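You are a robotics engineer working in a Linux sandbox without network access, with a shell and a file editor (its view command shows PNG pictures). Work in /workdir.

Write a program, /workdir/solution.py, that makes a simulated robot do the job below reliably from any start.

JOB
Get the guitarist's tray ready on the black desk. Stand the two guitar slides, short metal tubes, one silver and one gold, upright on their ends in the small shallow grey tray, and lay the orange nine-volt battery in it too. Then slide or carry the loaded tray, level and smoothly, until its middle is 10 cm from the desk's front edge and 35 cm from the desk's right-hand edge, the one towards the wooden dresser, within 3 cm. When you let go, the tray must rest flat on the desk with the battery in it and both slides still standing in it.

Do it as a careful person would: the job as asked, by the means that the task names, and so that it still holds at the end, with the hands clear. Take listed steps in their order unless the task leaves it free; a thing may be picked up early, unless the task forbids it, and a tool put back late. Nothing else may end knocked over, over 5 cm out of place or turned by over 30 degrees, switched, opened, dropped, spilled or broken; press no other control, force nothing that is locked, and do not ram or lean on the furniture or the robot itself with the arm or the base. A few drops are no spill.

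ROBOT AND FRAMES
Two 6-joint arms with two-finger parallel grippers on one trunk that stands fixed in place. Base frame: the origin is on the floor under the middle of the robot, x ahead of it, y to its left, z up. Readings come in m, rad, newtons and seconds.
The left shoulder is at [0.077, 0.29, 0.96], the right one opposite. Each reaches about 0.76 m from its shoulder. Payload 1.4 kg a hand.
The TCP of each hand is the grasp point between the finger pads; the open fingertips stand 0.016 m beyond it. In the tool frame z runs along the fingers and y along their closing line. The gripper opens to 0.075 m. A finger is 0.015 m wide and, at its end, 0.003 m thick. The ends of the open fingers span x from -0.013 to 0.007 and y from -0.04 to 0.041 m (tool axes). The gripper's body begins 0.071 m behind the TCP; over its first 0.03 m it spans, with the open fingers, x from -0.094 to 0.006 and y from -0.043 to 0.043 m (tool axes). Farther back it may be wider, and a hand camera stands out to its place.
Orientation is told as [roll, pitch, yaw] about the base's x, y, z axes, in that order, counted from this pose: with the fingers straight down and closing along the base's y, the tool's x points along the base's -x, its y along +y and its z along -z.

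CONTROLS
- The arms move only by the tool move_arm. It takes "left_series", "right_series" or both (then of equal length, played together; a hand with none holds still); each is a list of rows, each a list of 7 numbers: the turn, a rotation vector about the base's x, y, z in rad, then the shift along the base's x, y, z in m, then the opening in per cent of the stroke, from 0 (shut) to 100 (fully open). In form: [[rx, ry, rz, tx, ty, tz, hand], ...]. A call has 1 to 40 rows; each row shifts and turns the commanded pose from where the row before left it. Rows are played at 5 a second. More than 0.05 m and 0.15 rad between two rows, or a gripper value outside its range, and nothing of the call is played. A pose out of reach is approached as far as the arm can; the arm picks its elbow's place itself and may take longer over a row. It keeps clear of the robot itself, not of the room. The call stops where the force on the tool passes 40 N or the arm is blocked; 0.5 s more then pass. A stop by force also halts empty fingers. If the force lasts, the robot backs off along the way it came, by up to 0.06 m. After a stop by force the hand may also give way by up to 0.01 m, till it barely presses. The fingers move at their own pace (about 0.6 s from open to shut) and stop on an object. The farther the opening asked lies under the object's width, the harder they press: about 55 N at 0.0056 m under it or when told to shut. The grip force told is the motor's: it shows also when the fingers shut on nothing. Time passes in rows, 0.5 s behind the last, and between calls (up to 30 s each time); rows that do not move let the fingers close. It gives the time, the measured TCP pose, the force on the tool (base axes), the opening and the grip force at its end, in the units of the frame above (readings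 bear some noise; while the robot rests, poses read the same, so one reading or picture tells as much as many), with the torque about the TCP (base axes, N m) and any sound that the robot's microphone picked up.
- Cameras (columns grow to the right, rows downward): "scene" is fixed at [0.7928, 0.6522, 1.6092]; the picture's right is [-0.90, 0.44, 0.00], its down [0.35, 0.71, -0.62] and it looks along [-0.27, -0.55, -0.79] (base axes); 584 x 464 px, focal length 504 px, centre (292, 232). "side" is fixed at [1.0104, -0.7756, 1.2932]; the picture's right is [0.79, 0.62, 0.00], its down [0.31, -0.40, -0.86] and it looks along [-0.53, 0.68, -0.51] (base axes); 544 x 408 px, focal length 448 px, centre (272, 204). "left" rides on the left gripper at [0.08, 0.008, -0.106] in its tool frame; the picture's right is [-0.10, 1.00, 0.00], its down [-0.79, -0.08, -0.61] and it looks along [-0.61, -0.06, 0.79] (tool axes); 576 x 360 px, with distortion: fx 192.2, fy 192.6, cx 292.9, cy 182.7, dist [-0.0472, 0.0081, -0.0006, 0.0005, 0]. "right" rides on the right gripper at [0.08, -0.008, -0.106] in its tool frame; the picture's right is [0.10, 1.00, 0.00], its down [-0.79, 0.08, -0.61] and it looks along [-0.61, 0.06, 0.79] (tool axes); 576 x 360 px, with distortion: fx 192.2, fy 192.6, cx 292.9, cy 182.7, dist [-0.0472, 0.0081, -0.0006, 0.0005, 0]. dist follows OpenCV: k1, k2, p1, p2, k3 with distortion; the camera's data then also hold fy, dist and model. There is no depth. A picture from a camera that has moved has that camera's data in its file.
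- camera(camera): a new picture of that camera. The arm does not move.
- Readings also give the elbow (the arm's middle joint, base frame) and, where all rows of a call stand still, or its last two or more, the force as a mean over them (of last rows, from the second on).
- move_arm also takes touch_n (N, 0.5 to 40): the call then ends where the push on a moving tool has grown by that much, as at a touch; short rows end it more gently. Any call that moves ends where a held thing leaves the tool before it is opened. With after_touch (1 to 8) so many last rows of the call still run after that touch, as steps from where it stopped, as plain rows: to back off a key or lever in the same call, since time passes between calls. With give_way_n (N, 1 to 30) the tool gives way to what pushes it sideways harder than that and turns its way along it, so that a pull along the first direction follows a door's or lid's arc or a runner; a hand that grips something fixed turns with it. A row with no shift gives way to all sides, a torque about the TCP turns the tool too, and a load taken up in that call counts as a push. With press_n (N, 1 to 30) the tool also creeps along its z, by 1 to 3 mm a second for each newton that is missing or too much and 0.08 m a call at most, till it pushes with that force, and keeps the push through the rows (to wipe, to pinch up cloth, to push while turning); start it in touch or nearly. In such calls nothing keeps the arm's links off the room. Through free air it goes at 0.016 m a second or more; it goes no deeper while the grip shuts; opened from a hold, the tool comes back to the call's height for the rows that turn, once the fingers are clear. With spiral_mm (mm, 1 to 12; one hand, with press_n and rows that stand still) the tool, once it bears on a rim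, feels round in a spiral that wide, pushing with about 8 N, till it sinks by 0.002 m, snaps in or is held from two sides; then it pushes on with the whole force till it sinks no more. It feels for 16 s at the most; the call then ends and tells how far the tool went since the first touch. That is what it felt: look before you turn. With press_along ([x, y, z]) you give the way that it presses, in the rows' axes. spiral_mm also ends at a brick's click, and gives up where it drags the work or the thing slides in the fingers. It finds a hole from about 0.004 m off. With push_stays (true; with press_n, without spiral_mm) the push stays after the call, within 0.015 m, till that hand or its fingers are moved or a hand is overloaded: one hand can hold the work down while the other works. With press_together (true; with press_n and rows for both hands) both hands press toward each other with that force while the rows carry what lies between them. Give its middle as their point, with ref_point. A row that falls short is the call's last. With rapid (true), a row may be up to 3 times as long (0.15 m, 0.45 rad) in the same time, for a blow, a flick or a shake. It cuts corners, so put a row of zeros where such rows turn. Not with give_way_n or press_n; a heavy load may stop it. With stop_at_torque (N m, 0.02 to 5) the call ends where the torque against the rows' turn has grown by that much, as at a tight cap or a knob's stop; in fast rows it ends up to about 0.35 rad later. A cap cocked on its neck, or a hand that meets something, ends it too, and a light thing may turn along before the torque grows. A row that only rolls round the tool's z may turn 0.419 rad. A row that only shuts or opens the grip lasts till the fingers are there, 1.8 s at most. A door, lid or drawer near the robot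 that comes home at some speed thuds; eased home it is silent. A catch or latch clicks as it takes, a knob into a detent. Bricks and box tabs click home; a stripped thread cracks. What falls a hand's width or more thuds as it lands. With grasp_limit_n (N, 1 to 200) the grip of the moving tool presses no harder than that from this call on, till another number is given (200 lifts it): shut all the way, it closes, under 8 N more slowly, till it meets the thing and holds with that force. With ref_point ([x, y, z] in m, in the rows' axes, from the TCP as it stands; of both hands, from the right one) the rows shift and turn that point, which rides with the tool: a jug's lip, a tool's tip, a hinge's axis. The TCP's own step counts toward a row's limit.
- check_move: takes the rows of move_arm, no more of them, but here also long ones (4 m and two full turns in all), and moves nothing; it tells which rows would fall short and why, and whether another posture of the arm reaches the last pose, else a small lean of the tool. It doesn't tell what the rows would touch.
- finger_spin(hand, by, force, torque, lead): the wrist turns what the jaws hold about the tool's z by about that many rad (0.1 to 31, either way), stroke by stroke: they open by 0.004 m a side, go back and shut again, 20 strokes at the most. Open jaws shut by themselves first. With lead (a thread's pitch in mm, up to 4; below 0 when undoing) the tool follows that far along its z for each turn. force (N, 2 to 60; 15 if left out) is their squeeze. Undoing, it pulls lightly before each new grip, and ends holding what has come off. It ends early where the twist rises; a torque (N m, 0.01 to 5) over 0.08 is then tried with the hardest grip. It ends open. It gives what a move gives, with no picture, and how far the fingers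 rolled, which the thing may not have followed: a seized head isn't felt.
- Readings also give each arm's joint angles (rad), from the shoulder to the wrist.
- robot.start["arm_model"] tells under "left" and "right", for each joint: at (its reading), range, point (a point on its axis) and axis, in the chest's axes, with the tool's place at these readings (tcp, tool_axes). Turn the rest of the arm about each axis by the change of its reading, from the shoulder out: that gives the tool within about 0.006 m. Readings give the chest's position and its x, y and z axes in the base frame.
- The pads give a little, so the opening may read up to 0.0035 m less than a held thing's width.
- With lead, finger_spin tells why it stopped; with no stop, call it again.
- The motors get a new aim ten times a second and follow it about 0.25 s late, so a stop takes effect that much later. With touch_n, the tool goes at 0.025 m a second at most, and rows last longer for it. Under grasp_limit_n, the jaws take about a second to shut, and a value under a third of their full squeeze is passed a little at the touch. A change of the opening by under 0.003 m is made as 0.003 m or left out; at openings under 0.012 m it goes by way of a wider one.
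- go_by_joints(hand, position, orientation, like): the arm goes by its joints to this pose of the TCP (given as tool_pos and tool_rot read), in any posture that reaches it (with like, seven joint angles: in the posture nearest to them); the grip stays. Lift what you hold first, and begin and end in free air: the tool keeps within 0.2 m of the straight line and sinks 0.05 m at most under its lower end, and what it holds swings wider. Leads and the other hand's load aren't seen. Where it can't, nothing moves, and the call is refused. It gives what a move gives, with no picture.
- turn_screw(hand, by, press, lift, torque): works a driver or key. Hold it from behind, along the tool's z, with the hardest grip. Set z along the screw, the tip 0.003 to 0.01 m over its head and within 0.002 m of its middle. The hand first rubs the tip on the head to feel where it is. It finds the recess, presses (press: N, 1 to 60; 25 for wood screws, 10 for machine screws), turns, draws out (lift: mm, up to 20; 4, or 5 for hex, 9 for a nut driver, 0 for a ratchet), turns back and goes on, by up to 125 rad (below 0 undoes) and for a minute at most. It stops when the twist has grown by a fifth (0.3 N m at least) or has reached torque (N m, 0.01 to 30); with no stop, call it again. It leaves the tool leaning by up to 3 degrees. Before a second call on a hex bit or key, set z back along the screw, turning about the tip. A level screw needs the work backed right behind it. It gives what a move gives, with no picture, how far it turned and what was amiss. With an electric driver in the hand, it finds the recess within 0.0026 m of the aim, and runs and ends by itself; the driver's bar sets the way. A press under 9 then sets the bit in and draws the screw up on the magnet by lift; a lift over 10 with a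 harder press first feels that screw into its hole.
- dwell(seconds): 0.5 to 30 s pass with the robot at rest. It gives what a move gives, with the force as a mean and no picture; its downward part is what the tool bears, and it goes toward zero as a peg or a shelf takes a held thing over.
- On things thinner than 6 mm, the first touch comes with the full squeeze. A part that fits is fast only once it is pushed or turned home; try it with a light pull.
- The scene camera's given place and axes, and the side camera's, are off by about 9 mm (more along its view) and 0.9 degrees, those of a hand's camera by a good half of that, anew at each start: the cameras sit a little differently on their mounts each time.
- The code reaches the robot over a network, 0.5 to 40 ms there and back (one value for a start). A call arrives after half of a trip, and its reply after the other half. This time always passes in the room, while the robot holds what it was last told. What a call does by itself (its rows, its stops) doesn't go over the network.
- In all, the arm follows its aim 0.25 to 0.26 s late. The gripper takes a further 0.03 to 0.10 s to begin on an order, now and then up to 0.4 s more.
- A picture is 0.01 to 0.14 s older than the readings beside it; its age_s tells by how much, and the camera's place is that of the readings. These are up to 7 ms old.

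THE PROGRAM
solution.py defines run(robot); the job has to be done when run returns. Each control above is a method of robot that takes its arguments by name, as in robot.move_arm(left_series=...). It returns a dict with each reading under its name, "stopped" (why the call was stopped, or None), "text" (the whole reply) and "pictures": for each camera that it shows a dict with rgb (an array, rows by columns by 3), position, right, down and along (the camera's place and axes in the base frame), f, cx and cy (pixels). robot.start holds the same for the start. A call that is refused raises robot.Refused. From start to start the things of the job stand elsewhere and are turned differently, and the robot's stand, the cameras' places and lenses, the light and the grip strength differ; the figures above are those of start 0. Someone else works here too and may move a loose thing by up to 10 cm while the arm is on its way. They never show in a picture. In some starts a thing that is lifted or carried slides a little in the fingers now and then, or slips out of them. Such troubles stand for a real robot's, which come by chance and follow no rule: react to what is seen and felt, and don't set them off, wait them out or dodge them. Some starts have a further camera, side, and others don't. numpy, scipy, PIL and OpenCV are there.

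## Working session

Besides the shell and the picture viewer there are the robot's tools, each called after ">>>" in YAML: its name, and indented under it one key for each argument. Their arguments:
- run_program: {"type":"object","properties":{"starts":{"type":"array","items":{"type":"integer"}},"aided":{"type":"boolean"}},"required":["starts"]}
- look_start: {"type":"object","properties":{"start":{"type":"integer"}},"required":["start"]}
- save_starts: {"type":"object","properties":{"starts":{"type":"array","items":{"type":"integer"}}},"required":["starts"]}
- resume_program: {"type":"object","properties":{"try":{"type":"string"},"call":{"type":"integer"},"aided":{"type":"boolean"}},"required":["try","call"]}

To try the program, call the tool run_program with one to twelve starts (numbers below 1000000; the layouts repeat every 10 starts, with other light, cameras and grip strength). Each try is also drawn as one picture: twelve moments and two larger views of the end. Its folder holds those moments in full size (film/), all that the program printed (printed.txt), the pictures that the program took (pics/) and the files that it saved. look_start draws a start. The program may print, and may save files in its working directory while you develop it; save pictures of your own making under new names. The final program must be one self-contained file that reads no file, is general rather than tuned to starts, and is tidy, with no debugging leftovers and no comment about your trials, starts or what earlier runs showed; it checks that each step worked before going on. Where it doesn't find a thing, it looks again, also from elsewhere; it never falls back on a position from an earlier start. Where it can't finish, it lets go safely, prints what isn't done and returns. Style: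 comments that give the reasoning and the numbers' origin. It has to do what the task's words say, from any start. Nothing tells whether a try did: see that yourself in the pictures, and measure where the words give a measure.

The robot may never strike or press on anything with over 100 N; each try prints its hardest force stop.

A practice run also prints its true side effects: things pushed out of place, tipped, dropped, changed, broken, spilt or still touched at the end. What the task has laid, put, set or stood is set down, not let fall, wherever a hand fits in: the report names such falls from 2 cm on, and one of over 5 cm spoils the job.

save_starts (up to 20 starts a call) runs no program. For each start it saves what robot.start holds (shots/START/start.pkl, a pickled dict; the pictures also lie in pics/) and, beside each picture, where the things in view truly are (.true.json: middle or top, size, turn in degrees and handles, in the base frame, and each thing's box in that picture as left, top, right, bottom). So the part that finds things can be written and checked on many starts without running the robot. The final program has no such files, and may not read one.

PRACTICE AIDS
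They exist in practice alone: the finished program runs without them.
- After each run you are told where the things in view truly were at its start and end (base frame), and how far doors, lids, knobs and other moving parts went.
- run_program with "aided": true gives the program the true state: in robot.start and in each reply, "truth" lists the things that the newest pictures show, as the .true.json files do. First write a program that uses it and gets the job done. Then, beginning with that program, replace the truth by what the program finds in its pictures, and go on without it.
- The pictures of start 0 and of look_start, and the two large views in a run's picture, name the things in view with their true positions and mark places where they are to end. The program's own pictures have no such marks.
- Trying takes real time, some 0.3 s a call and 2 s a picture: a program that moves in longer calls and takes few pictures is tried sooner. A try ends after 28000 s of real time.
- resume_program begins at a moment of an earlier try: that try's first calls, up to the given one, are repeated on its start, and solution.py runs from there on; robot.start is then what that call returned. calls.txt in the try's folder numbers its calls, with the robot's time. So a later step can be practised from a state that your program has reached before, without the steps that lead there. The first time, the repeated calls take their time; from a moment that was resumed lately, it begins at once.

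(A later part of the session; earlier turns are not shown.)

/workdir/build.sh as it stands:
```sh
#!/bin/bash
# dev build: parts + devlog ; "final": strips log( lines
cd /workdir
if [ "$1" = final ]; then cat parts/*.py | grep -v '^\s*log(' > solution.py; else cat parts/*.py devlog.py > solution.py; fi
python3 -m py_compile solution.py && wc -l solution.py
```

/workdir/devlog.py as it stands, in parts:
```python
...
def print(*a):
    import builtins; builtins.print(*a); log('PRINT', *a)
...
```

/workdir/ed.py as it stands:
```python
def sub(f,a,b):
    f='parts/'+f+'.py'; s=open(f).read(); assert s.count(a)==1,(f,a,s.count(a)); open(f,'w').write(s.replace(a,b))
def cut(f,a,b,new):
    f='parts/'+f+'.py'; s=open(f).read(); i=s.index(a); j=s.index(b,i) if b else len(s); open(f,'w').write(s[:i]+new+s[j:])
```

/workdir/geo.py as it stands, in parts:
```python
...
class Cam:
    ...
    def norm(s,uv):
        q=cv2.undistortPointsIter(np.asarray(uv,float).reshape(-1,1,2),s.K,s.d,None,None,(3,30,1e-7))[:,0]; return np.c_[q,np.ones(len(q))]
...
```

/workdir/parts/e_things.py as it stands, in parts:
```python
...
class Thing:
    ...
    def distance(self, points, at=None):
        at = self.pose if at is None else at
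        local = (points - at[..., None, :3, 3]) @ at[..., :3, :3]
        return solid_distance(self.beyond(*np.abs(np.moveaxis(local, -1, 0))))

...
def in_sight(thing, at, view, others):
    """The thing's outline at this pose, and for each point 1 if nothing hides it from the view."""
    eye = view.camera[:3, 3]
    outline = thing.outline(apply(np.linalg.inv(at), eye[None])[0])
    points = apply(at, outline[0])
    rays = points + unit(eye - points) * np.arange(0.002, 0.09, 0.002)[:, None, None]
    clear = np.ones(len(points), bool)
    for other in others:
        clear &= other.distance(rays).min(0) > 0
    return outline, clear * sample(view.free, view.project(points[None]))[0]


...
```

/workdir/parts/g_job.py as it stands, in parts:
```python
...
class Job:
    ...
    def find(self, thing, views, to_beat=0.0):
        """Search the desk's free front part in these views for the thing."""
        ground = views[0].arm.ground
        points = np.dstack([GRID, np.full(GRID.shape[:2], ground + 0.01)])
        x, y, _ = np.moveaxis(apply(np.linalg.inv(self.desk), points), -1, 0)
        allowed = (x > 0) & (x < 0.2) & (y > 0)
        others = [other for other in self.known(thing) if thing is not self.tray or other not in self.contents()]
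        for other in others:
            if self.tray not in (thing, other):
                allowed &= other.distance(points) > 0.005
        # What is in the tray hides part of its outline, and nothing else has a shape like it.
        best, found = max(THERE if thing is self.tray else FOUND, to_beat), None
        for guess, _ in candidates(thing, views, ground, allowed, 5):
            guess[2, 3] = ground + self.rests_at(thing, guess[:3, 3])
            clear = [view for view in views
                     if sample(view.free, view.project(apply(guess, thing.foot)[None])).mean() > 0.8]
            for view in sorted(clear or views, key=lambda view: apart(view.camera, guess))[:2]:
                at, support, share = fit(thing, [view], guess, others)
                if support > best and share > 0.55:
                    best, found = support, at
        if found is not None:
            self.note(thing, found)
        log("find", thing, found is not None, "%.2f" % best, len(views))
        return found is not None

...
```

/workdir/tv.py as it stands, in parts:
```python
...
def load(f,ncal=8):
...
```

>>> run_program:
  starts: [5,0,14,11]
  aided: true

```text
start 5: the program ran to its end; ended at 223 s after 157 calls; force stops 0; side effects: none; picture: runs/010_start5/film.png
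truly, at the start (base frame, m): guitar slide middle [0.511, -0.009, 0.785], turned 51.0 degrees; cell tray middle [0.495, -0.135, 0.767], turned -90.0 degrees; guitar slide middle [0.512, 0.099, 0.785], turned 37.0 degrees; nine volt battery middle [0.501, 0.213, 0.768], turned -19.0 degrees; desk top top [0.495, -0.115, 0.76], turned -90.0 degrees; click fader middle [0.655, -0.191, 0.802], slid to -0.0 (shut 0.0, open 0.1); fader controller new button middle [0.69, -0.013, 0.802], slid to -0.0 (shut 0.0, open 0.002); desk pull-out board middle [0.64, -0.1, 0.717], slid to 0.0 (shut 0.0, open 0.26); fader controller rewind button middle [0.668, -0.256, 0.799], slid to -0.0 (shut 0.0, open 0.002); bass fader middle [0.698, -0.116, 0.807], slid to 0.045 (shut 0.0, open 0.1); fader controller play button middle [0.661, -0.289, 0.798], slid to -0.0 (shut 0.0, open 0.002); keys fader middle [0.702, -0.091, 0.807], slid to 0.05 (shut 0.0, open 0.1); fader controller loop button middle [0.719, -0.012, 0.805], slid to -0.0 (shut 0.0, open 0.002); echo fader middle [0.714, -0.164, 0.808], slid to 0.06 (shut 0.0, open 0.1); vocal fader middle [0.72, -0.041, 0.809], slid to 0.07 (shut 0.0, open 0.1)
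truly, at the end (base frame, m): guitar slide middle [0.52, -0.366, 0.789], turned 63.0 degrees; cell tray middle [0.507, -0.327, 0.767], turned -89.0 degrees; guitar slide middle [0.494, -0.352, 0.789], turned 14.0 degrees; nine volt battery middle [0.506, -0.308, 0.772], turned -35.0 degrees; desk top top [0.495, -0.115, 0.76], turned -90.0 degrees; acoustic guitar low e tuning peg middle [0.26, -0.594, 1.045], turned to 0.0 degrees (shut -720.0, open 720.0); acoustic guitar a string tuning peg middle [0.269, -0.599, 1.084], turned to 0.0 degrees (shut -720.0, open 720.0); acoustic guitar d string tuning peg middle [0.279, -0.603, 1.124], turned to 0.0 degrees (shut -720.0, open 720.0); fader controller play button middle [0.661, -0.289, 0.798], slid to -0.0 (shut 0.0, open 0.002); click fader middle [0.655, -0.191, 0.802], slid to -0.0 (shut 0.0, open 0.1); fader controller rewind button middle [0.668, -0.256, 0.799], slid to -0.0 (shut 0.0, open 0.002); fader controller record button middle [0.672, -0.321, 0.799], slid to -0.0 (shut 0.0, open 0.002); fader controller stop button middle [0.707, -0.275, 0.803], slid to -0.0 (shut 0.0, open 0.002); fader controller marker button middle [0.708, -0.312, 0.803], slid to -0.0 (shut 0.0, open 0.002); echo fader middle [0.714, -0.164, 0.808], slid to 0.06 (shut 0.0, open 0.1); master fader middle [0.728, -0.213, 0.809], slid to 0.072 (shut 0.0, open 0.1)
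truly, parts that move: click fader slides from 0 (shut) to 100 (open) mm: -0 at the start, -0 to -0 on the way, -0 at the end; fader controller new button slides from 0 (shut) to 2 (open) mm: -0 at the start, -0 to -0 on the way, -0 at the end; desk pull-out board slides from 0 (shut) to 260 (open) mm: 0 at the start, 0 to 0 on the way, 0 at the end; fader controller rewind button slides from 0 (shut) to 2 (open) mm: -0 at the start, -0 to -0 on the way, -0 at the end; bass fader slides from 0 (shut) to 100 (open) mm: 45 at the start, 45 to 45 on the way, 45 at the end; fader controller play button slides from 0 (shut) to 2 (open) mm: -0 at the start, -0 to -0 on the way, -0 at the end; keys fader slides from 0 (shut) to 100 (open) mm: 50 at the start, 50 to 50 on the way, 50 at the end; fader controller loop button slides from 0 (shut) to 2 (open) mm: -0 at the start, -0 to -0 on the way, -0 at the end
Done.
cpu 27.7

start 0: the program ran to its end; ended at 260 s after 194 calls; force stops 0; side effects: none; picture: runs/010_start0/film.png
truly, at the start (base frame, m): guitar slide middle [0.576, 0.049, 0.785], turned -177.0 degrees; cell tray middle [0.563, -0.114, 0.767], turned -90.0 degrees; guitar slide middle [0.558, 0.172, 0.785], turned -59.0 degrees; nine volt battery middle [0.559, 0.114, 0.768], turned 97.0 degrees; desk top top [0.545, -0.015, 0.76], turned -90.0 degrees; acoustic guitar low e tuning peg middle [0.31, -0.494, 1.045], turned to 0.0 degrees (shut -720.0, open 720.0); acoustic guitar a string tuning peg middle [0.319, -0.499, 1.084], turned to 0.0 degrees (shut -720.0, open 720.0); acoustic guitar d string tuning peg middle [0.329, -0.503, 1.124], turned to 0.0 degrees (shut -720.0, open 720.0)
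truly, at the end (base frame, m): guitar slide middle [0.576, -0.274, 0.789], turned -178.0 degrees; cell tray middle [0.56, -0.239, 0.767], turned -90.0 degrees; guitar slide middle [0.544, -0.263, 0.789], turned -79.0 degrees; nine volt battery middle [0.56, -0.218, 0.772], turned 145.0 degrees; desk top top [0.545, -0.015, 0.76], turned -90.0 degrees; acoustic guitar low e tuning peg middle [0.31, -0.494, 1.045], turned to 0.0 degrees (shut -720.0, open 720.0); acoustic guitar a string tuning peg middle [0.319, -0.499, 1.084], turned to 0.0 degrees (shut -720.0, open 720.0); acoustic guitar d string tuning peg middle [0.329, -0.503, 1.124], turned to 0.0 degrees (shut -720.0, open 720.0); fader controller play button middle [0.711, -0.189, 0.798], slid to -0.0 (shut 0.0, open 0.002); fader controller record button middle [0.722, -0.221, 0.799], slid to -0.0 (shut 0.0, open 0.002); fader controller rewind button middle [0.718, -0.156, 0.799], slid to -0.0 (shut 0.0, open 0.002); click fader middle [0.705, -0.091, 0.802], slid to -0.0 (shut 0.0, open 0.1)
truly, parts that move: acoustic guitar low e tuning peg turns from -720 (shut) to 720 (open) degrees: 0 at the start, 0 to 0 on the way, 0 at the end; acoustic guitar a string tuning peg turns from -720 (shut) to 720 (open) degrees: 0 at the start, 0 to 0 on the way, 0 at the end; acoustic guitar d string tuning peg turns from -720 (shut) to 720 (open) degrees: 0 at the start, 0 to 0 on the way, 0 at the end; fader controller play button slides from 0 (shut) to 2 (open) mm: -0 at the start, -0 to -0 on the way, -0 at the end; fader controller record button slides from 0 (shut) to 2 (open) mm: -0 at the start, -0 to -0 on the way, -0 at the end; fader controller rewind button slides from 0 (shut) to 2 (open) mm: -0 at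 the start, -0 to -0 on the way, -0 at the end; click fader slides from 0 (shut) to 100 (open) mm: -0 at the start, -0 to -0 on the way, -0 at the end; fader controller new button slides from 0 (shut) to 2 (open) mm: -0 at the start, -0 to -0 on the way, -0 at the end
the slide has moved
Done.
cpu 31.1

start 14: the program ran to its end; ended at 204 s after 136 calls; force stops 0; side effects: none; picture: runs/010_start14/film.png
truly, at the start (base frame, m): guitar slide middle [0.505, 0.093, 0.785], turned -93.0 degrees; cell tray middle [0.508, -0.004, 0.767], turned -90.0 degrees; guitar slide middle [0.503, 0.16, 0.785], turned -131.0 degrees; nine volt battery middle [0.487, 0.214, 0.768], turned -6.0 degrees; desk top top [0.495, -0.015, 0.76], turned -90.0 degrees; click fader middle [0.655, -0.091, 0.802], slid to -0.0 (shut 0.0, open 0.1); fader controller play button middle [0.661, -0.189, 0.798], slid to -0.0 (shut 0.0, open 0.002); fader controller rewind button middle [0.668, -0.156, 0.799], slid to -0.0 (shut 0.0, open 0.002); acoustic guitar low e tuning peg middle [0.26, -0.494, 1.045], turned to 0.0 degrees (shut -720.0, open 720.0); acoustic guitar a string tuning peg middle [0.269, -0.499, 1.084], turned to 0.0 degrees (shut -720.0, open 720.0); fader controller record button middle [0.672, -0.221, 0.799], slid to -0.0 (shut 0.0, open 0.002); acoustic guitar d string tuning peg middle [0.279, -0.503, 1.124], turned to 0.0 degrees (shut -720.0, open 720.0); desk pull-out board middle [0.64, 0.0, 0.717], slid to 0.0 (shut 0.0, open 0.26); bass fader middle [0.698, -0.016, 0.807], slid to 0.045 (shut 0.0, open 0.1); fader controller stop button middle [0.707, -0.175, 0.803], slid to -0.0 (shut 0.0, open 0.002); fader controller new button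 middle [0.69, 0.087, 0.802], slid to -0.0 (shut 0.0, open 0.002)
truly, at the end (base frame, m): guitar slide middle [0.52, -0.267, 0.789], turned -118.0 degrees; cell tray middle [0.506, -0.227, 0.767], turned -91.0 degrees; guitar slide middle [0.492, -0.249, 0.789], turned -148.0 degrees; nine volt battery middle [0.505, -0.2, 0.772], turned -12.0 degrees; desk top top [0.495, -0.015, 0.76], turned -90.0 degrees; acoustic guitar low e tuning peg middle [0.26, -0.494, 1.045], turned to 0.0 degrees (shut -720.0, open 720.0); acoustic guitar a string tuning peg middle [0.269, -0.499, 1.084], turned to 0.0 degrees (shut -720.0, open 720.0); acoustic guitar d string tuning peg middle [0.279, -0.503, 1.124], turned to 0.0 degrees (shut -720.0, open 720.0); fader controller play button middle [0.661, -0.189, 0.798], slid to -0.0 (shut 0.0, open 0.002); fader controller record button middle [0.672, -0.221, 0.799], slid to -0.0 (shut 0.0, open 0.002); fader controller rewind button middle [0.668, -0.156, 0.799], slid to -0.0 (shut 0.0, open 0.002); click fader middle [0.655, -0.091, 0.802], slid to -0.0 (shut 0.0, open 0.1); fader controller marker button middle [0.708, -0.212, 0.803], slid to -0.0 (shut 0.0, open 0.002); fader controller stop button middle [0.707, -0.175, 0.803], slid to -0.0 (shut 0.0, open 0.002); fader controller new button middle [0.69, 0.087, 0.802], slid to -0.0 (shut 0.0, open 0.002); computer mouse middle [0.695, -0.432, 0.777], turned -82.0 degrees
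truly, parts that move: click fader slides from 0 (shut) to 100 (open) mm: -0 at the start, -0 to -0 on the way, -0 at the end; fader controller play button slides from 0 (shut) to 2 (open) mm: -0 at the start, -0 to -0 on the way, -0 at the end; fader controller rewind button slides from 0 (shut) to 2 (open) mm: -0 at the start, -0 to -0 on the way, -0 at the end; acoustic guitar low e tuning peg turns from -720 (shut) to 720 (open) degrees: 0 at the start, 0 to 0 on the way, 0 at the end; acoustic guitar a string tuning peg turns from -720 (shut) to 720 (open) degrees: 0 at the start, 0 to 0 on the way, 0 at the end; fader controller record button slides from 0 (shut) to 2 (open) mm: -0 at the start, -0 to -0 on the way, -0 at the end; acoustic guitar d string tuning peg turns from -720 (shut) to 720 (open) degrees: 0 at the start, 0 to 0 on the way, 0 at the end; desk pull-out board slides from 0 (shut) to 260 (open) mm: 0 at the start, 0 to 0 on the way, 0 at the end
Done.
cpu 28.0

start 11: the program ran to its end; ended at 242 s after 161 calls; force stops 0; side effects: none; picture: runs/010_start11/film.png
truly, at the start (base frame, m): guitar slide middle [0.507, 0.071, 0.785], turned 50.0 degrees; cell tray middle [0.518, -0.138, 0.767], turned -90.0 degrees; guitar slide middle [0.503, 0.128, 0.785], turned -109.0 degrees; nine volt battery middle [0.5, 0.299, 0.768], turned -145.0 degrees; desk top top [0.495, -0.065, 0.76], turned -90.0 degrees
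truly, at the end (base frame, m): guitar slide middle [0.526, -0.319, 0.789], turned 52.0 degrees; cell tray middle [0.513, -0.28, 0.767], turned -89.0 degrees; guitar slide middle [0.497, -0.302, 0.789], turned -139.0 degrees; nine volt battery middle [0.516, -0.261, 0.772], turned 138.0 degrees; desk top top [0.495, -0.065, 0.76], turned -90.0 degrees; acoustic guitar a string tuning peg middle [0.269, -0.549, 1.084], turned to 0.0 degrees (shut -720.0, open 720.0); acoustic guitar d string tuning peg middle [0.279, -0.553, 1.124], turned to 0.0 degrees (shut -720.0, open 720.0); fader controller play button middle [0.661, -0.239, 0.798], slid to -0.0 (shut 0.0, open 0.002); fader controller record button middle [0.672, -0.271, 0.799], slid to -0.0 (shut 0.0, open 0.002); fader controller rewind button middle [0.668, -0.206, 0.799], slid to -0.0 (shut 0.0, open 0.002); click fader middle [0.655, -0.141, 0.802], slid to -0.0 (shut 0.0, open 0.1); acoustic guitar high e tuning peg middle [0.216, -0.649, 1.044], turned to -0.0 degrees (shut -720.0, open 720.0); fader controller marker button middle [0.708, -0.262, 0.803], slid to -0.0 (shut 0.0, open 0.002); acoustic guitar b string tuning peg middle [0.225, -0.653, 1.084], turned to -0.0 degrees (shut -720.0, open 720.0); fader controller stop button middle [0.707, -0.225, 0.803], slid to -0.0 (shut 0.0, open 0.002); acoustic guitar g string tuning peg middle [0.235, -0.658, 1.123], turned to -0.0 degrees (shut -720.0, open 720.0)
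truly, parts that move: acoustic guitar a string tuning peg turns from -720 (shut) to 720 (open) degrees: 0 at the start, 0 to 0 on the way, 0 at the end; acoustic guitar d string tuning peg turns from -720 (shut) to 720 (open) degrees: 0 at the start, 0 to 0 on the way, 0 at the end; fader controller play button slides from 0 (shut) to 2 (open) mm: -0 at the start, -0 to -0 on the way, -0 at the end; fader controller record button slides from 0 (shut) to 2 (open) mm: -0 at the start, -0 to -0 on the way, -0 at the end; fader controller rewind button slides from 0 (shut) to 2 (open) mm: -0 at the start, -0 to -0 on the way, -0 at the end; click fader slides from 0 (shut) to 100 (open) mm: -0 at the start, -0 to -0 on the way, -0 at the end; acoustic guitar high e tuning peg turns from -720 (shut) to 720 (open) degrees: -0 at the start, -0 to -0 on the way, -0 at the end; fader controller marker button slides from 0 (shut) to 2 (open) mm: -0 at the start, -0 to -0 on the way, -0 at the end
Done.
cpu 29.7
```

```bash
cd /workdir
cat > ev.py <<'EOF'
# events of runs: stops, prints, true slips, true moves of things not held, final offsets
import pickle, sys, glob, numpy as np
from scipy.spatial.transform import Rotation as R
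NAMES=('guitar slide','nine volt battery','cell tray')
for d in [d for a in sys.argv[1:] for d in sorted(glob.glob(f'runs/{a}*'))]:
    start, log = pickle.load(open(d+'/log.pkl','rb')); out=[]
    T=[dict(t,centre=np.array(t['centre'])) for t in start.get('truth') or [] if t['name'] in NAMES]; held=None; ref={}
    ref=[t['centre'] for t in T]; h=None
    for n,(name,k,r) in enumerate(log,1):
        if r.get('stopped'): out.append(f"{n} STOP {r['stopped'][:70]}")
        if name=='camera': continue
        side='left' if 'left_series' in k else 'right'; p=np.array(r[side+'_tool_pos'])
        for t in r.get('truth') or []:
            if t['name'] in NAMES:
                c=[o for o in T if o['name']==t['name']]
                if not c or (t['name']==NAMES[0] and len(c)==1 and np.linalg.norm(c[0]['centre']-t['centre'])>.03): T.append(dict(t,centre=np.array(t['centre']))); ref.append(T[-1]['centre']); continue
                o=min(c,key=lambda o:np.linalg.norm(o['centre']-t['centre'])+.001*(abs(o['yaw']-t['yaw'])>3)*5); o.update(t,centre=np.array(t['centre']))
        if not T: continue
        if 'grasp_limit_n' in k:
            held=min([i for i,t in enumerate(T) if (t['name']=='cell tray')==(r[side+'_width']<.006)],key=lambda i:np.linalg.norm(T[i]['centre']-p)); h=(T[held]['centre']-p)[2]
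        elif held is not None and k[side+'_series'][-1][6]>0: ref=[t['centre'] for t in T]; held=None
        elif held is not None:
            e=(T[held]['centre']-p)[2]-h
            if abs(e)>.007 or T[held]['tilt']>6: out.append(f"{n} held {T[held]['name'][-7:]} dz {1e3*e:.0f} tilt {T[held]['tilt']} z {T[held]['centre'][2]} w {1e3*r[side+'_width']:.1f}"); h+=e
        if held is not None and T[held]['name']=='cell tray': continue
        for i,t in enumerate(T):
            if i!=held and np.linalg.norm(t['centre']-ref[i])>.004: out.append(f"{n} moved {t['name'][-7:]} {(1e3*(t['centre']-ref[i])).round()} tilt {t['tilt']}"); ref[i]=t['centre']
    out+=[l.strip().replace('PRINT','>') for l in open(d+'/dev.txt') if 'PRINT' in l and 'cpu' not in l and 'Done' not in l]
    print(d[5:],len(log),'; '.join(out))
EOF
python3 ev.py 010 009_start5; grep -v '\] see' runs/010_start0/dev.txt | sed -n '7,200p' | sed -E 's/^\[([0-9]+) [0-9]+s\]/\1/; s/ tilt 0//' | cut -c1-70 | paste -sd'|'
```

```text
010_start0 194 119 moved r slide [-27.  23.  19.] tilt 1; 120 moved r slide [ 1. -3.  3.] tilt 1; 122 held r slide dz 8 tilt 1 z 0.811 w 24.1; 122 moved r slide [-11.  -3. -13.] tilt 1; 123 moved r slide [ 2. -2.  5.] tilt 2; 126 moved r slide [ 1. -3. -9.] tilt 3; 127 held r slide dz 9 tilt 1 z 0.811 w 24.1; 127 moved r slide [ 1.  2. -4.] tilt 3; [37 70s] > the slide has moved
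010_start11 161 78 moved r slide [-26. 123.  20.] tilt 1; 80 moved r slide [  1. -32.  -1.] tilt 1; 81 moved r slide [ 1. -3.  4.] tilt 1; 83 moved r slide [  1. -62.  -4.] tilt 1; 86 moved r slide [-8. -7. -6.] tilt 1; 93 held r slide dz 17 tilt 1 z 0.811 w 24.4; 93 moved r slide [  0.   1. -11.] tilt 1; 94 moved r slide [ 2. -3. -2.] tilt 1
010_start14 136 81 moved r slide [-27.  21.  19.] tilt 1; 83 moved r slide [-3. -3. -4.] tilt 1; 85 held r slide dz 17 tilt 1 z 0.808 w 23.7; 85 moved r slide [ -1.   0. -15.] tilt 1
010_start5 157 82 moved r slide [-14. 121.  19.] tilt 2; 83 moved r slide [ 3. -2.  4.] tilt 2; 85 moved r slide [ -4. -31.  -2.] tilt 2; 88 moved r slide [ -8. -67.  -2.] tilt 2; 91 held r slide dz 7 tilt 2 z 0.811 w 24.1; 91 moved r slide [ -7.   0. -10.] tilt 2; 93 held r slide dz -7 tilt 2 z 0.811 w 24.1; 93 moved r slide [ 2. -4.  7.] tilt 2; 95 moved r slide [ 5. -3. -2.] tilt 2; 97 held r slide dz 13 tilt 2 z 0.811 w 24.1; 97 moved r slide [ -7.   9. -11.] tilt 3; 98 held r slide dz -14 tilt 2 z 0.811 w 24.1; 98 moved r slide [ 4. -5. 14.] tilt 2; 100 held r slide dz 17 tilt 2 z 0.811 w 24.1; 100 moved r slide [ -2.  -1. -16.] tilt 2; 102 moved r slide [ 3. -3. -1.] tilt 2
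009_start5 107 45 held r slide dz -15 tilt 1 z 0.787 w 23.7; 48 moved ll tray [ -17. -107.    0.] tilt 0; 50 moved ll tray [ 0. -4.  0.] tilt 0; 52 moved ll tray [ -39. -103.    0.] tilt 0; 59 moved ll tray [-131.  -71. -760.] tilt 0; [51 77s] > the tray has moved; [58 86s] > the tray has moved; [61 92s] > the tray is no longer where it was; [106 157s] > Not finished: the tray is not to be seen
34 find battery(559 113 763|97) err(-0 -1 -5) True 1.28 16|34 transfer slide direct 4.6 pick 5.7 put 5.7 right|37 find slide(588 65 777|0) err(12 16 -8) True 1.09 1|37 PRINT the slide has moved|41 find slide(559 174 781|0) err(1 2 -4) True 1.02 1|41 transfer slide direct 4.6 pick 5.7 put 5.7 right|45 find slide(559 174 781|0) err(1 2 -4) False 0.84 1|45 close_in 3.1|47 close_in 1.6|49 close_in 3.1|51 close_in 6.3|53 close_in 3.6|55 close_in 0.8|56 grip slide(577 48 783|36) err(1 1 -2) width 24.3|56 put 7.6 [-39. -12.]|59 held 1.05 0.44 [1.1 0.8 3.1] 0.0|59 find slide(559 173 783|0) err(1 1 -2) False 0.82 1|62 held 1.20 0.44 [-0.  -0.1  0.2] 0.0|65 held 0.88 0.43 [-0.7  0.3  0. ] 0.0|68 held 0.99 0.44 [ 0.2  0.1 -0. ] 0.0|71 held 0.89 0.44 [ 0.2  0.  -0. ] 0.0|71 close_in 3.5|73 held 0.98 0.43 [-0.2 -0.3  0. ] 0.0|73 close_in 0.6|76 lower [1.1 0.5 1.3]|78 lowered [-2.  -1.5 -0.1]|83 transfer slide direct 3.3 pick 6.7 put 4.5 right|87 close_in 6.8|90 close_in 1.5|92 close_in 4.9|95 close_in 6.5|99 close_in 2.8|100 grip slide(558 169 780|-24) err(0 -3 -5) width 24.1|100 put 6.6 [-21.  15.]|102 held 1.24 0.44 [-2.1  0.3  1.7] 0.0|105 held 1.15 0.44 [ 0. -0. -0.] 0.0|109 held 1.04 0.44 [-0. -0. -0.] 0.0|112 held 0.95 0.44 [ 0.6 -0.4 -0.3] 0.0|115 held 0.96 0.44 [-0.5  0.6  0.3] 0.0|115 find slide(574 -154 787|39) err(-5 -5 -2) False 0.80 1|118 held 0.96 0.44 [-0.7  0.8  0.1] 0.0|118 find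 slide(575 -155 787|39) err(-4 -6 -2) False 0.85 1|121 held 0.62 0.48 [ 1.1 -0.5 -0.7] 3.0|125 held 1.07 0.49 [-0.1 -0.2  0. ] 0.0|125 close_in 2.0|128 lower [ 0.2 -1.5  2.3]|130 lowered [-0.7  0.9 -0.3]|135 transfer battery direct 3.5 pick 6.3 put 6.0 right|138 close_in 4.8|141 find battery(557 108 765|96) err(-2 -6 -3) False 0.81 1|141 close_in 1.0|143 close_in 4.2|146 close_in 2.1|147 grip battery(557 105 764|96) err(-3 -10 -5) width 25.5|147 put 7.6 [21. -0.]|149 held 1.36 0.38 [-0.6  0.3 -0.3] 0.0|151 held 1.38 0.39 [-0.8  1.6  0.6] 0.0|153 held 1.46 0.38 [-0.3  0.2  0.1] 0.0|153 find slide(548 -151 784|-42) err(-0 -14 -5) False 0.82 1|155 held 1.58 0.38 [-0.3  0.3  0. ] 0.0|160 held 1.58 0.38 [-0.1  0.6  0.2] 0.0|160 find slide(553 -150 785|-42) err(5 -13 -4) False 0.82 1|160 close_in 3.0|162 held 1.51 0.38 [-0.2  0.2 -0. ] 0.0|162 close_in 1.2|165 lower [-1.6  1.3  0.9]|167 lowered [ 0.3 -0.3 -0.8]|172 pinch [('left', 1, -1000.3), ('left', 0.7, -1003.3), ('left', 0.4,|179 close_in 6.1|182 close_in 2.4|185 find slide(580 -150 788|37) err(1 -1 -1) False 0.80 1|185 close_in 1.6|186 grip tray(565 -115 766|91) err(2 -0 -1) width 2.3|188 dragged width 2.3|193 find slide(576 -275 787|0) err(0 -1 -2) True 1.20 1|193 PRINT Done.|194 PRINT cpu 31.1
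```

```bash
cd /workdir && awk -F'[][ ]' '($2>=37 && $2<=55) || ($2>=87 && $2<=99)' runs/010_start0/dev.txt | grep -E 'slide|close' | sed -E 's/^\[([0-9]+) [0-9]+s\]/\1/; s/ tilt 0//' | cut -c1-80; python3 - <<'EOF'
import pickle,numpy as np
S,log=pickle.load(open('runs/010_start0/log.pkl','rb')); print(S['truth'][0])
for n in list(range(43,56))+list(range(86,100)):
    name,k,r=log[n-1]
    if name=='move_arm':
        h='left' if 'left_series' in k else 'right'; print(n,len(k[h+'_series']),(1e3*np.sum(k[h+'_series'],0)[3:6]).round(),(1e3*np.array(r[h+'_tool_pos'])).round(),end=' | ')
EOF
```

```text
37 see slide(559 174 779|0) err(1 2 -6) 0.69 0.93
37 find slide(588 65 777|0) err(12 16 -8) True 1.09 1
37 see slide(574 50 783|36) err(-2 1 -2) 1.17 1.00
37 PRINT the slide has moved
41 see slide(588 65 777|0) err(12 16 -8) 0.42 0.59
41 find slide(559 174 781|0) err(1 2 -4) True 1.02 1
41 see slide(575 48 783|36) err(-1 -1 -2) 1.13 1.00
41 transfer slide direct 4.6 pick 5.7 put 5.7 right
45 see slide(559 174 781|0) err(1 2 -4) 0.69 0.95
45 find slide(559 174 781|0) err(1 2 -4) False 0.84 1
45 see slide(573 50 783|36) err(-3 1 -2) 1.19 1.00
45 close_in 3.1
47 see slide(557 177 782|0) err(-1 5 -3) 0.83 0.91
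47 see slide(574 50 783|36) err(-2 1 -2) 1.21 1.00
47 close_in 1.6
49 see slide(557 173 783|0) err(-1 1 -2) 0.96 0.86
49 see slide(575 50 782|36) err(-1 1 -3) 1.03 1.00
49 close_in 3.1
51 see slide(558 172 783|0) err(0 -0 -2) 0.83 0.85
51 see slide(578 49 786|36) err(2 0 1) 0.98 1.00
51 close_in 6.3
53 see slide(558 170 784|0) err(-0 -2 -1) 0.92 0.83
53 see slide(576 48 783|36) err(0 -1 -2) 1.08 1.00
53 close_in 3.6
55 see slide(559 173 783|0) err(1 1 -2) 0.85 0.86
55 see slide(577 48 783|36) err(1 -1 -2) 1.13 1.00
55 close_in 0.8
87 see slide(557 168 780|-24) err(-1 -4 -5) 1.08 1.00
87 close_in 6.8
90 see slide(557 168 779|-24) err(-1 -4 -6) 1.04 1.00
90 close_in 1.5
92 see slide(554 171 781|-24) err(-4 -1 -4) 1.04 0.91
92 close_in 4.9
95 see slide(559 169 779|-24) err(1 -3 -6) 1.14 1.00
95 close_in 6.5
99 see slide(558 169 780|-24) err(0 -3 -5) 1.11 0.97
99 close_in 2.8
{'name': 'guitar slide', 'centre': [0.576, 0.049, 0.785], 'size': [0.025, 0.025, 0.05], 'yaw': -177.0, 'tilt': 0, 'foot_top_z': [0.76, 0.81]}
43 11 [ 37.  28. -54.] [580.  42. 832.] | 44 2 [-3.  0. -5.] [577.  43. 827.] | 46 2 [-0.  3.  3.] [575.  46. 829.] | 48 7 [  0.  -3. -44.] [575.  45. 788.] | 50 2 [4. 0. 1.] [577.  45. 785.] | 52 2 [ 4.  0. 14.] [580.  45. 791.] | 54 2 [-1. -1.  1.] [579.  43. 787.] | 86 11 [ 45. -18. -54.] [561. 175. 832.] | 88 2 [-6. -4. -7.] [562. 170. 831.] | 89 2 [-3. -0. -1.] [558. 170. 826.] | 91 7 [  1.  -1. -43.] [558. 169. 786.] | 93 2 [ 3.  6. 16.] [556. 174. 789.] | 94 2 [-3. -2. -8.] [556. 173. 788.] | 96 2 [ 7. -3. -5.] [561. 171. 788.] | 97 2 [-0.  0. -2.] [560. 172. 784.] | 98 2 [ 4. -1. 11.] [562. 170. 785.] | 
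```

```bash
cd /workdir && python3 - <<'EOF'
from ed import *
sub('e_things',"clear &= other.distance(rays).min(0) > 0\n","clear &= other.distance(rays).min(0) > 0.0015       # its edges must not pass for the thing's\n")
sub('g_job',"allowed &= other.distance(points) > 0.005","allowed &= other.distance(points) > 0.009")
s=open('ev.py').read()
a=s.index("        for t in r.get('truth') or []:"); b=s.index("        if not T: continue")
s=s[:a]+'''        N=[dict(t,centre=np.array(t['centre'])) for t in r.get('truth') or [] if t['name'] in NAMES]
        if N:
            C=np.array([[np.linalg.norm(o['centre']-t['centre'])**.5+9*(o['name']!=t['name']) for o in T] for t in N]).reshape(len(N),-1)
            if held is not None: C[:,held]=[np.linalg.norm(p-t['centre'])**.5*.5+9*(T[held]['name']!=t['name']) for t in N]
            I,J=lsa(C); done=set()
            for i,j in zip(I,J):
                if C[i,j]<5: T[j].update(N[i]); done.add(i)
            for i in set(range(len(N)))-done: T.append(N[i]); ref.append(N[i]['centre'])
'''+s[b:]
s=s.replace("import pickle,","from scipy.optimize import linear_sum_assignment as lsa\nimport pickle,")
open('ev.py','w').write(s)
EOF
./build.sh; python3 ev.py 010 009 008_start0; python3 - <<'EOF'
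import pickle,numpy as np
for d in ('009_start5','010_start5'):
  S,log=pickle.load(open(f'runs/{d}/log.pkl','rb'))
  g=[n for n,(a,k,r) in enumerate(log) if 'grasp_limit_n' in k][0]
  for n in range(g,g+5):
    name,k,r=log[n]
    if name=='move_arm': print(d,n+1,r['clock'],len(k['right_series']),r['right_tool_pos'],r['right_width'],r['right_grip_force'],[t['centre'] for t in r['truth'] if 'slide' in t['name']][0])
EOF
```

```text
1249 solution.py
010_start0 194 [37 70s] > the slide has moved
010_start11 161 
010_start14 136 
010_start5 157 
009_start1 206 171 moved r slide [ 2. -6.  0.] tilt 0; 171 moved ll tray [ 3. -6.  0.] tilt 0; 171 moved r slide [ 2. -5.  0.] tilt 0; 171 moved battery [ 3. -5.  0.] tilt 0; 181 moved r slide [ 1. -4.  0.] tilt 0; 181 moved ll tray [ 1. -4.  0.] tilt 0; 181 moved r slide [ 2. -4.  0.] tilt 0; 181 moved battery [ 2. -4.  0.] tilt 0; 186 moved r slide [ 1. -7.  0.] tilt 0; 186 moved ll tray [ 1. -7.  0.] tilt 0; 186 moved r slide [ 1. -7.  0.] tilt 0; 186 moved battery [ 1. -7.  0.] tilt 0; [185 234s] > the hand does not settle at the tray
009_start2 175 
009_start4 150 
009_start5 107 45 held r slide dz -15 tilt 1 z 0.787 w 23.7; 48 moved ll tray [ -17. -107.    0.] tilt 0; 50 moved ll tray [ 0. -4.  0.] tilt 0; 52 moved ll tray [ -39. -103.    0.] tilt 0; 59 moved ll tray [-131.  -71. -760.] tilt 0; [51 77s] > the tray has moved; [58 86s] > the tray has moved; [61 92s] > the tray is no longer where it was; [106 157s] > Not finished: the tray is not to be seen
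009_start6 166 
009_start7 158 
009_start9 162 
008_start0 238 51 moved ll tray [ -1. -15.   0.] tilt 0; 157 moved r slide [ -8. -41.   0.] tilt 0; 157 moved ll tray [ -7. -40.   0.] tilt 0; 157 moved r slide [ -7. -41.   0.] tilt 0; 193 moved r slide [-1. -5.  0.] tilt 0; 193 moved ll tray [-1. -5.  0.] tilt 0; 193 moved r slide [-1. -4.  0.] tilt 0; 203 moved r slide [-4.  0.  0.] tilt 0; [161 222s] > the tray is no longer where it was
009_start5 44 68.2 1 [0.5151, -0.0181, 0.7905] 0.0241 27.6 [0.511, -0.009, 0.785]
009_start5 45 69.5 4 [0.5134, -0.0194, 0.8076] 0.0237 26.8 [0.509, -0.011, 0.787]
009_start5 46 70.4 2 [0.5154, -0.0179, 0.813] 0.0237 26.4 [0.511, -0.01, 0.792]
009_start5 48 75.6 22 [0.5048, -0.1763, 0.813] 0.0237 25.7 [0.503, -0.171, 0.794]
010_start5 49 79.8 1 [0.5148, -0.0181, 0.7877] 0.0237 28.6 [0.511, -0.009, 0.785]
010_start5 50 81.5 5 [0.5139, -0.0182, 0.8117] 0.0237 28.3 [0.51, -0.01, 0.808]
010_start5 52 83.8 8 [0.5102, -0.067, 0.8113] 0.0237 28.2 [0.507, -0.059, 0.809]
```

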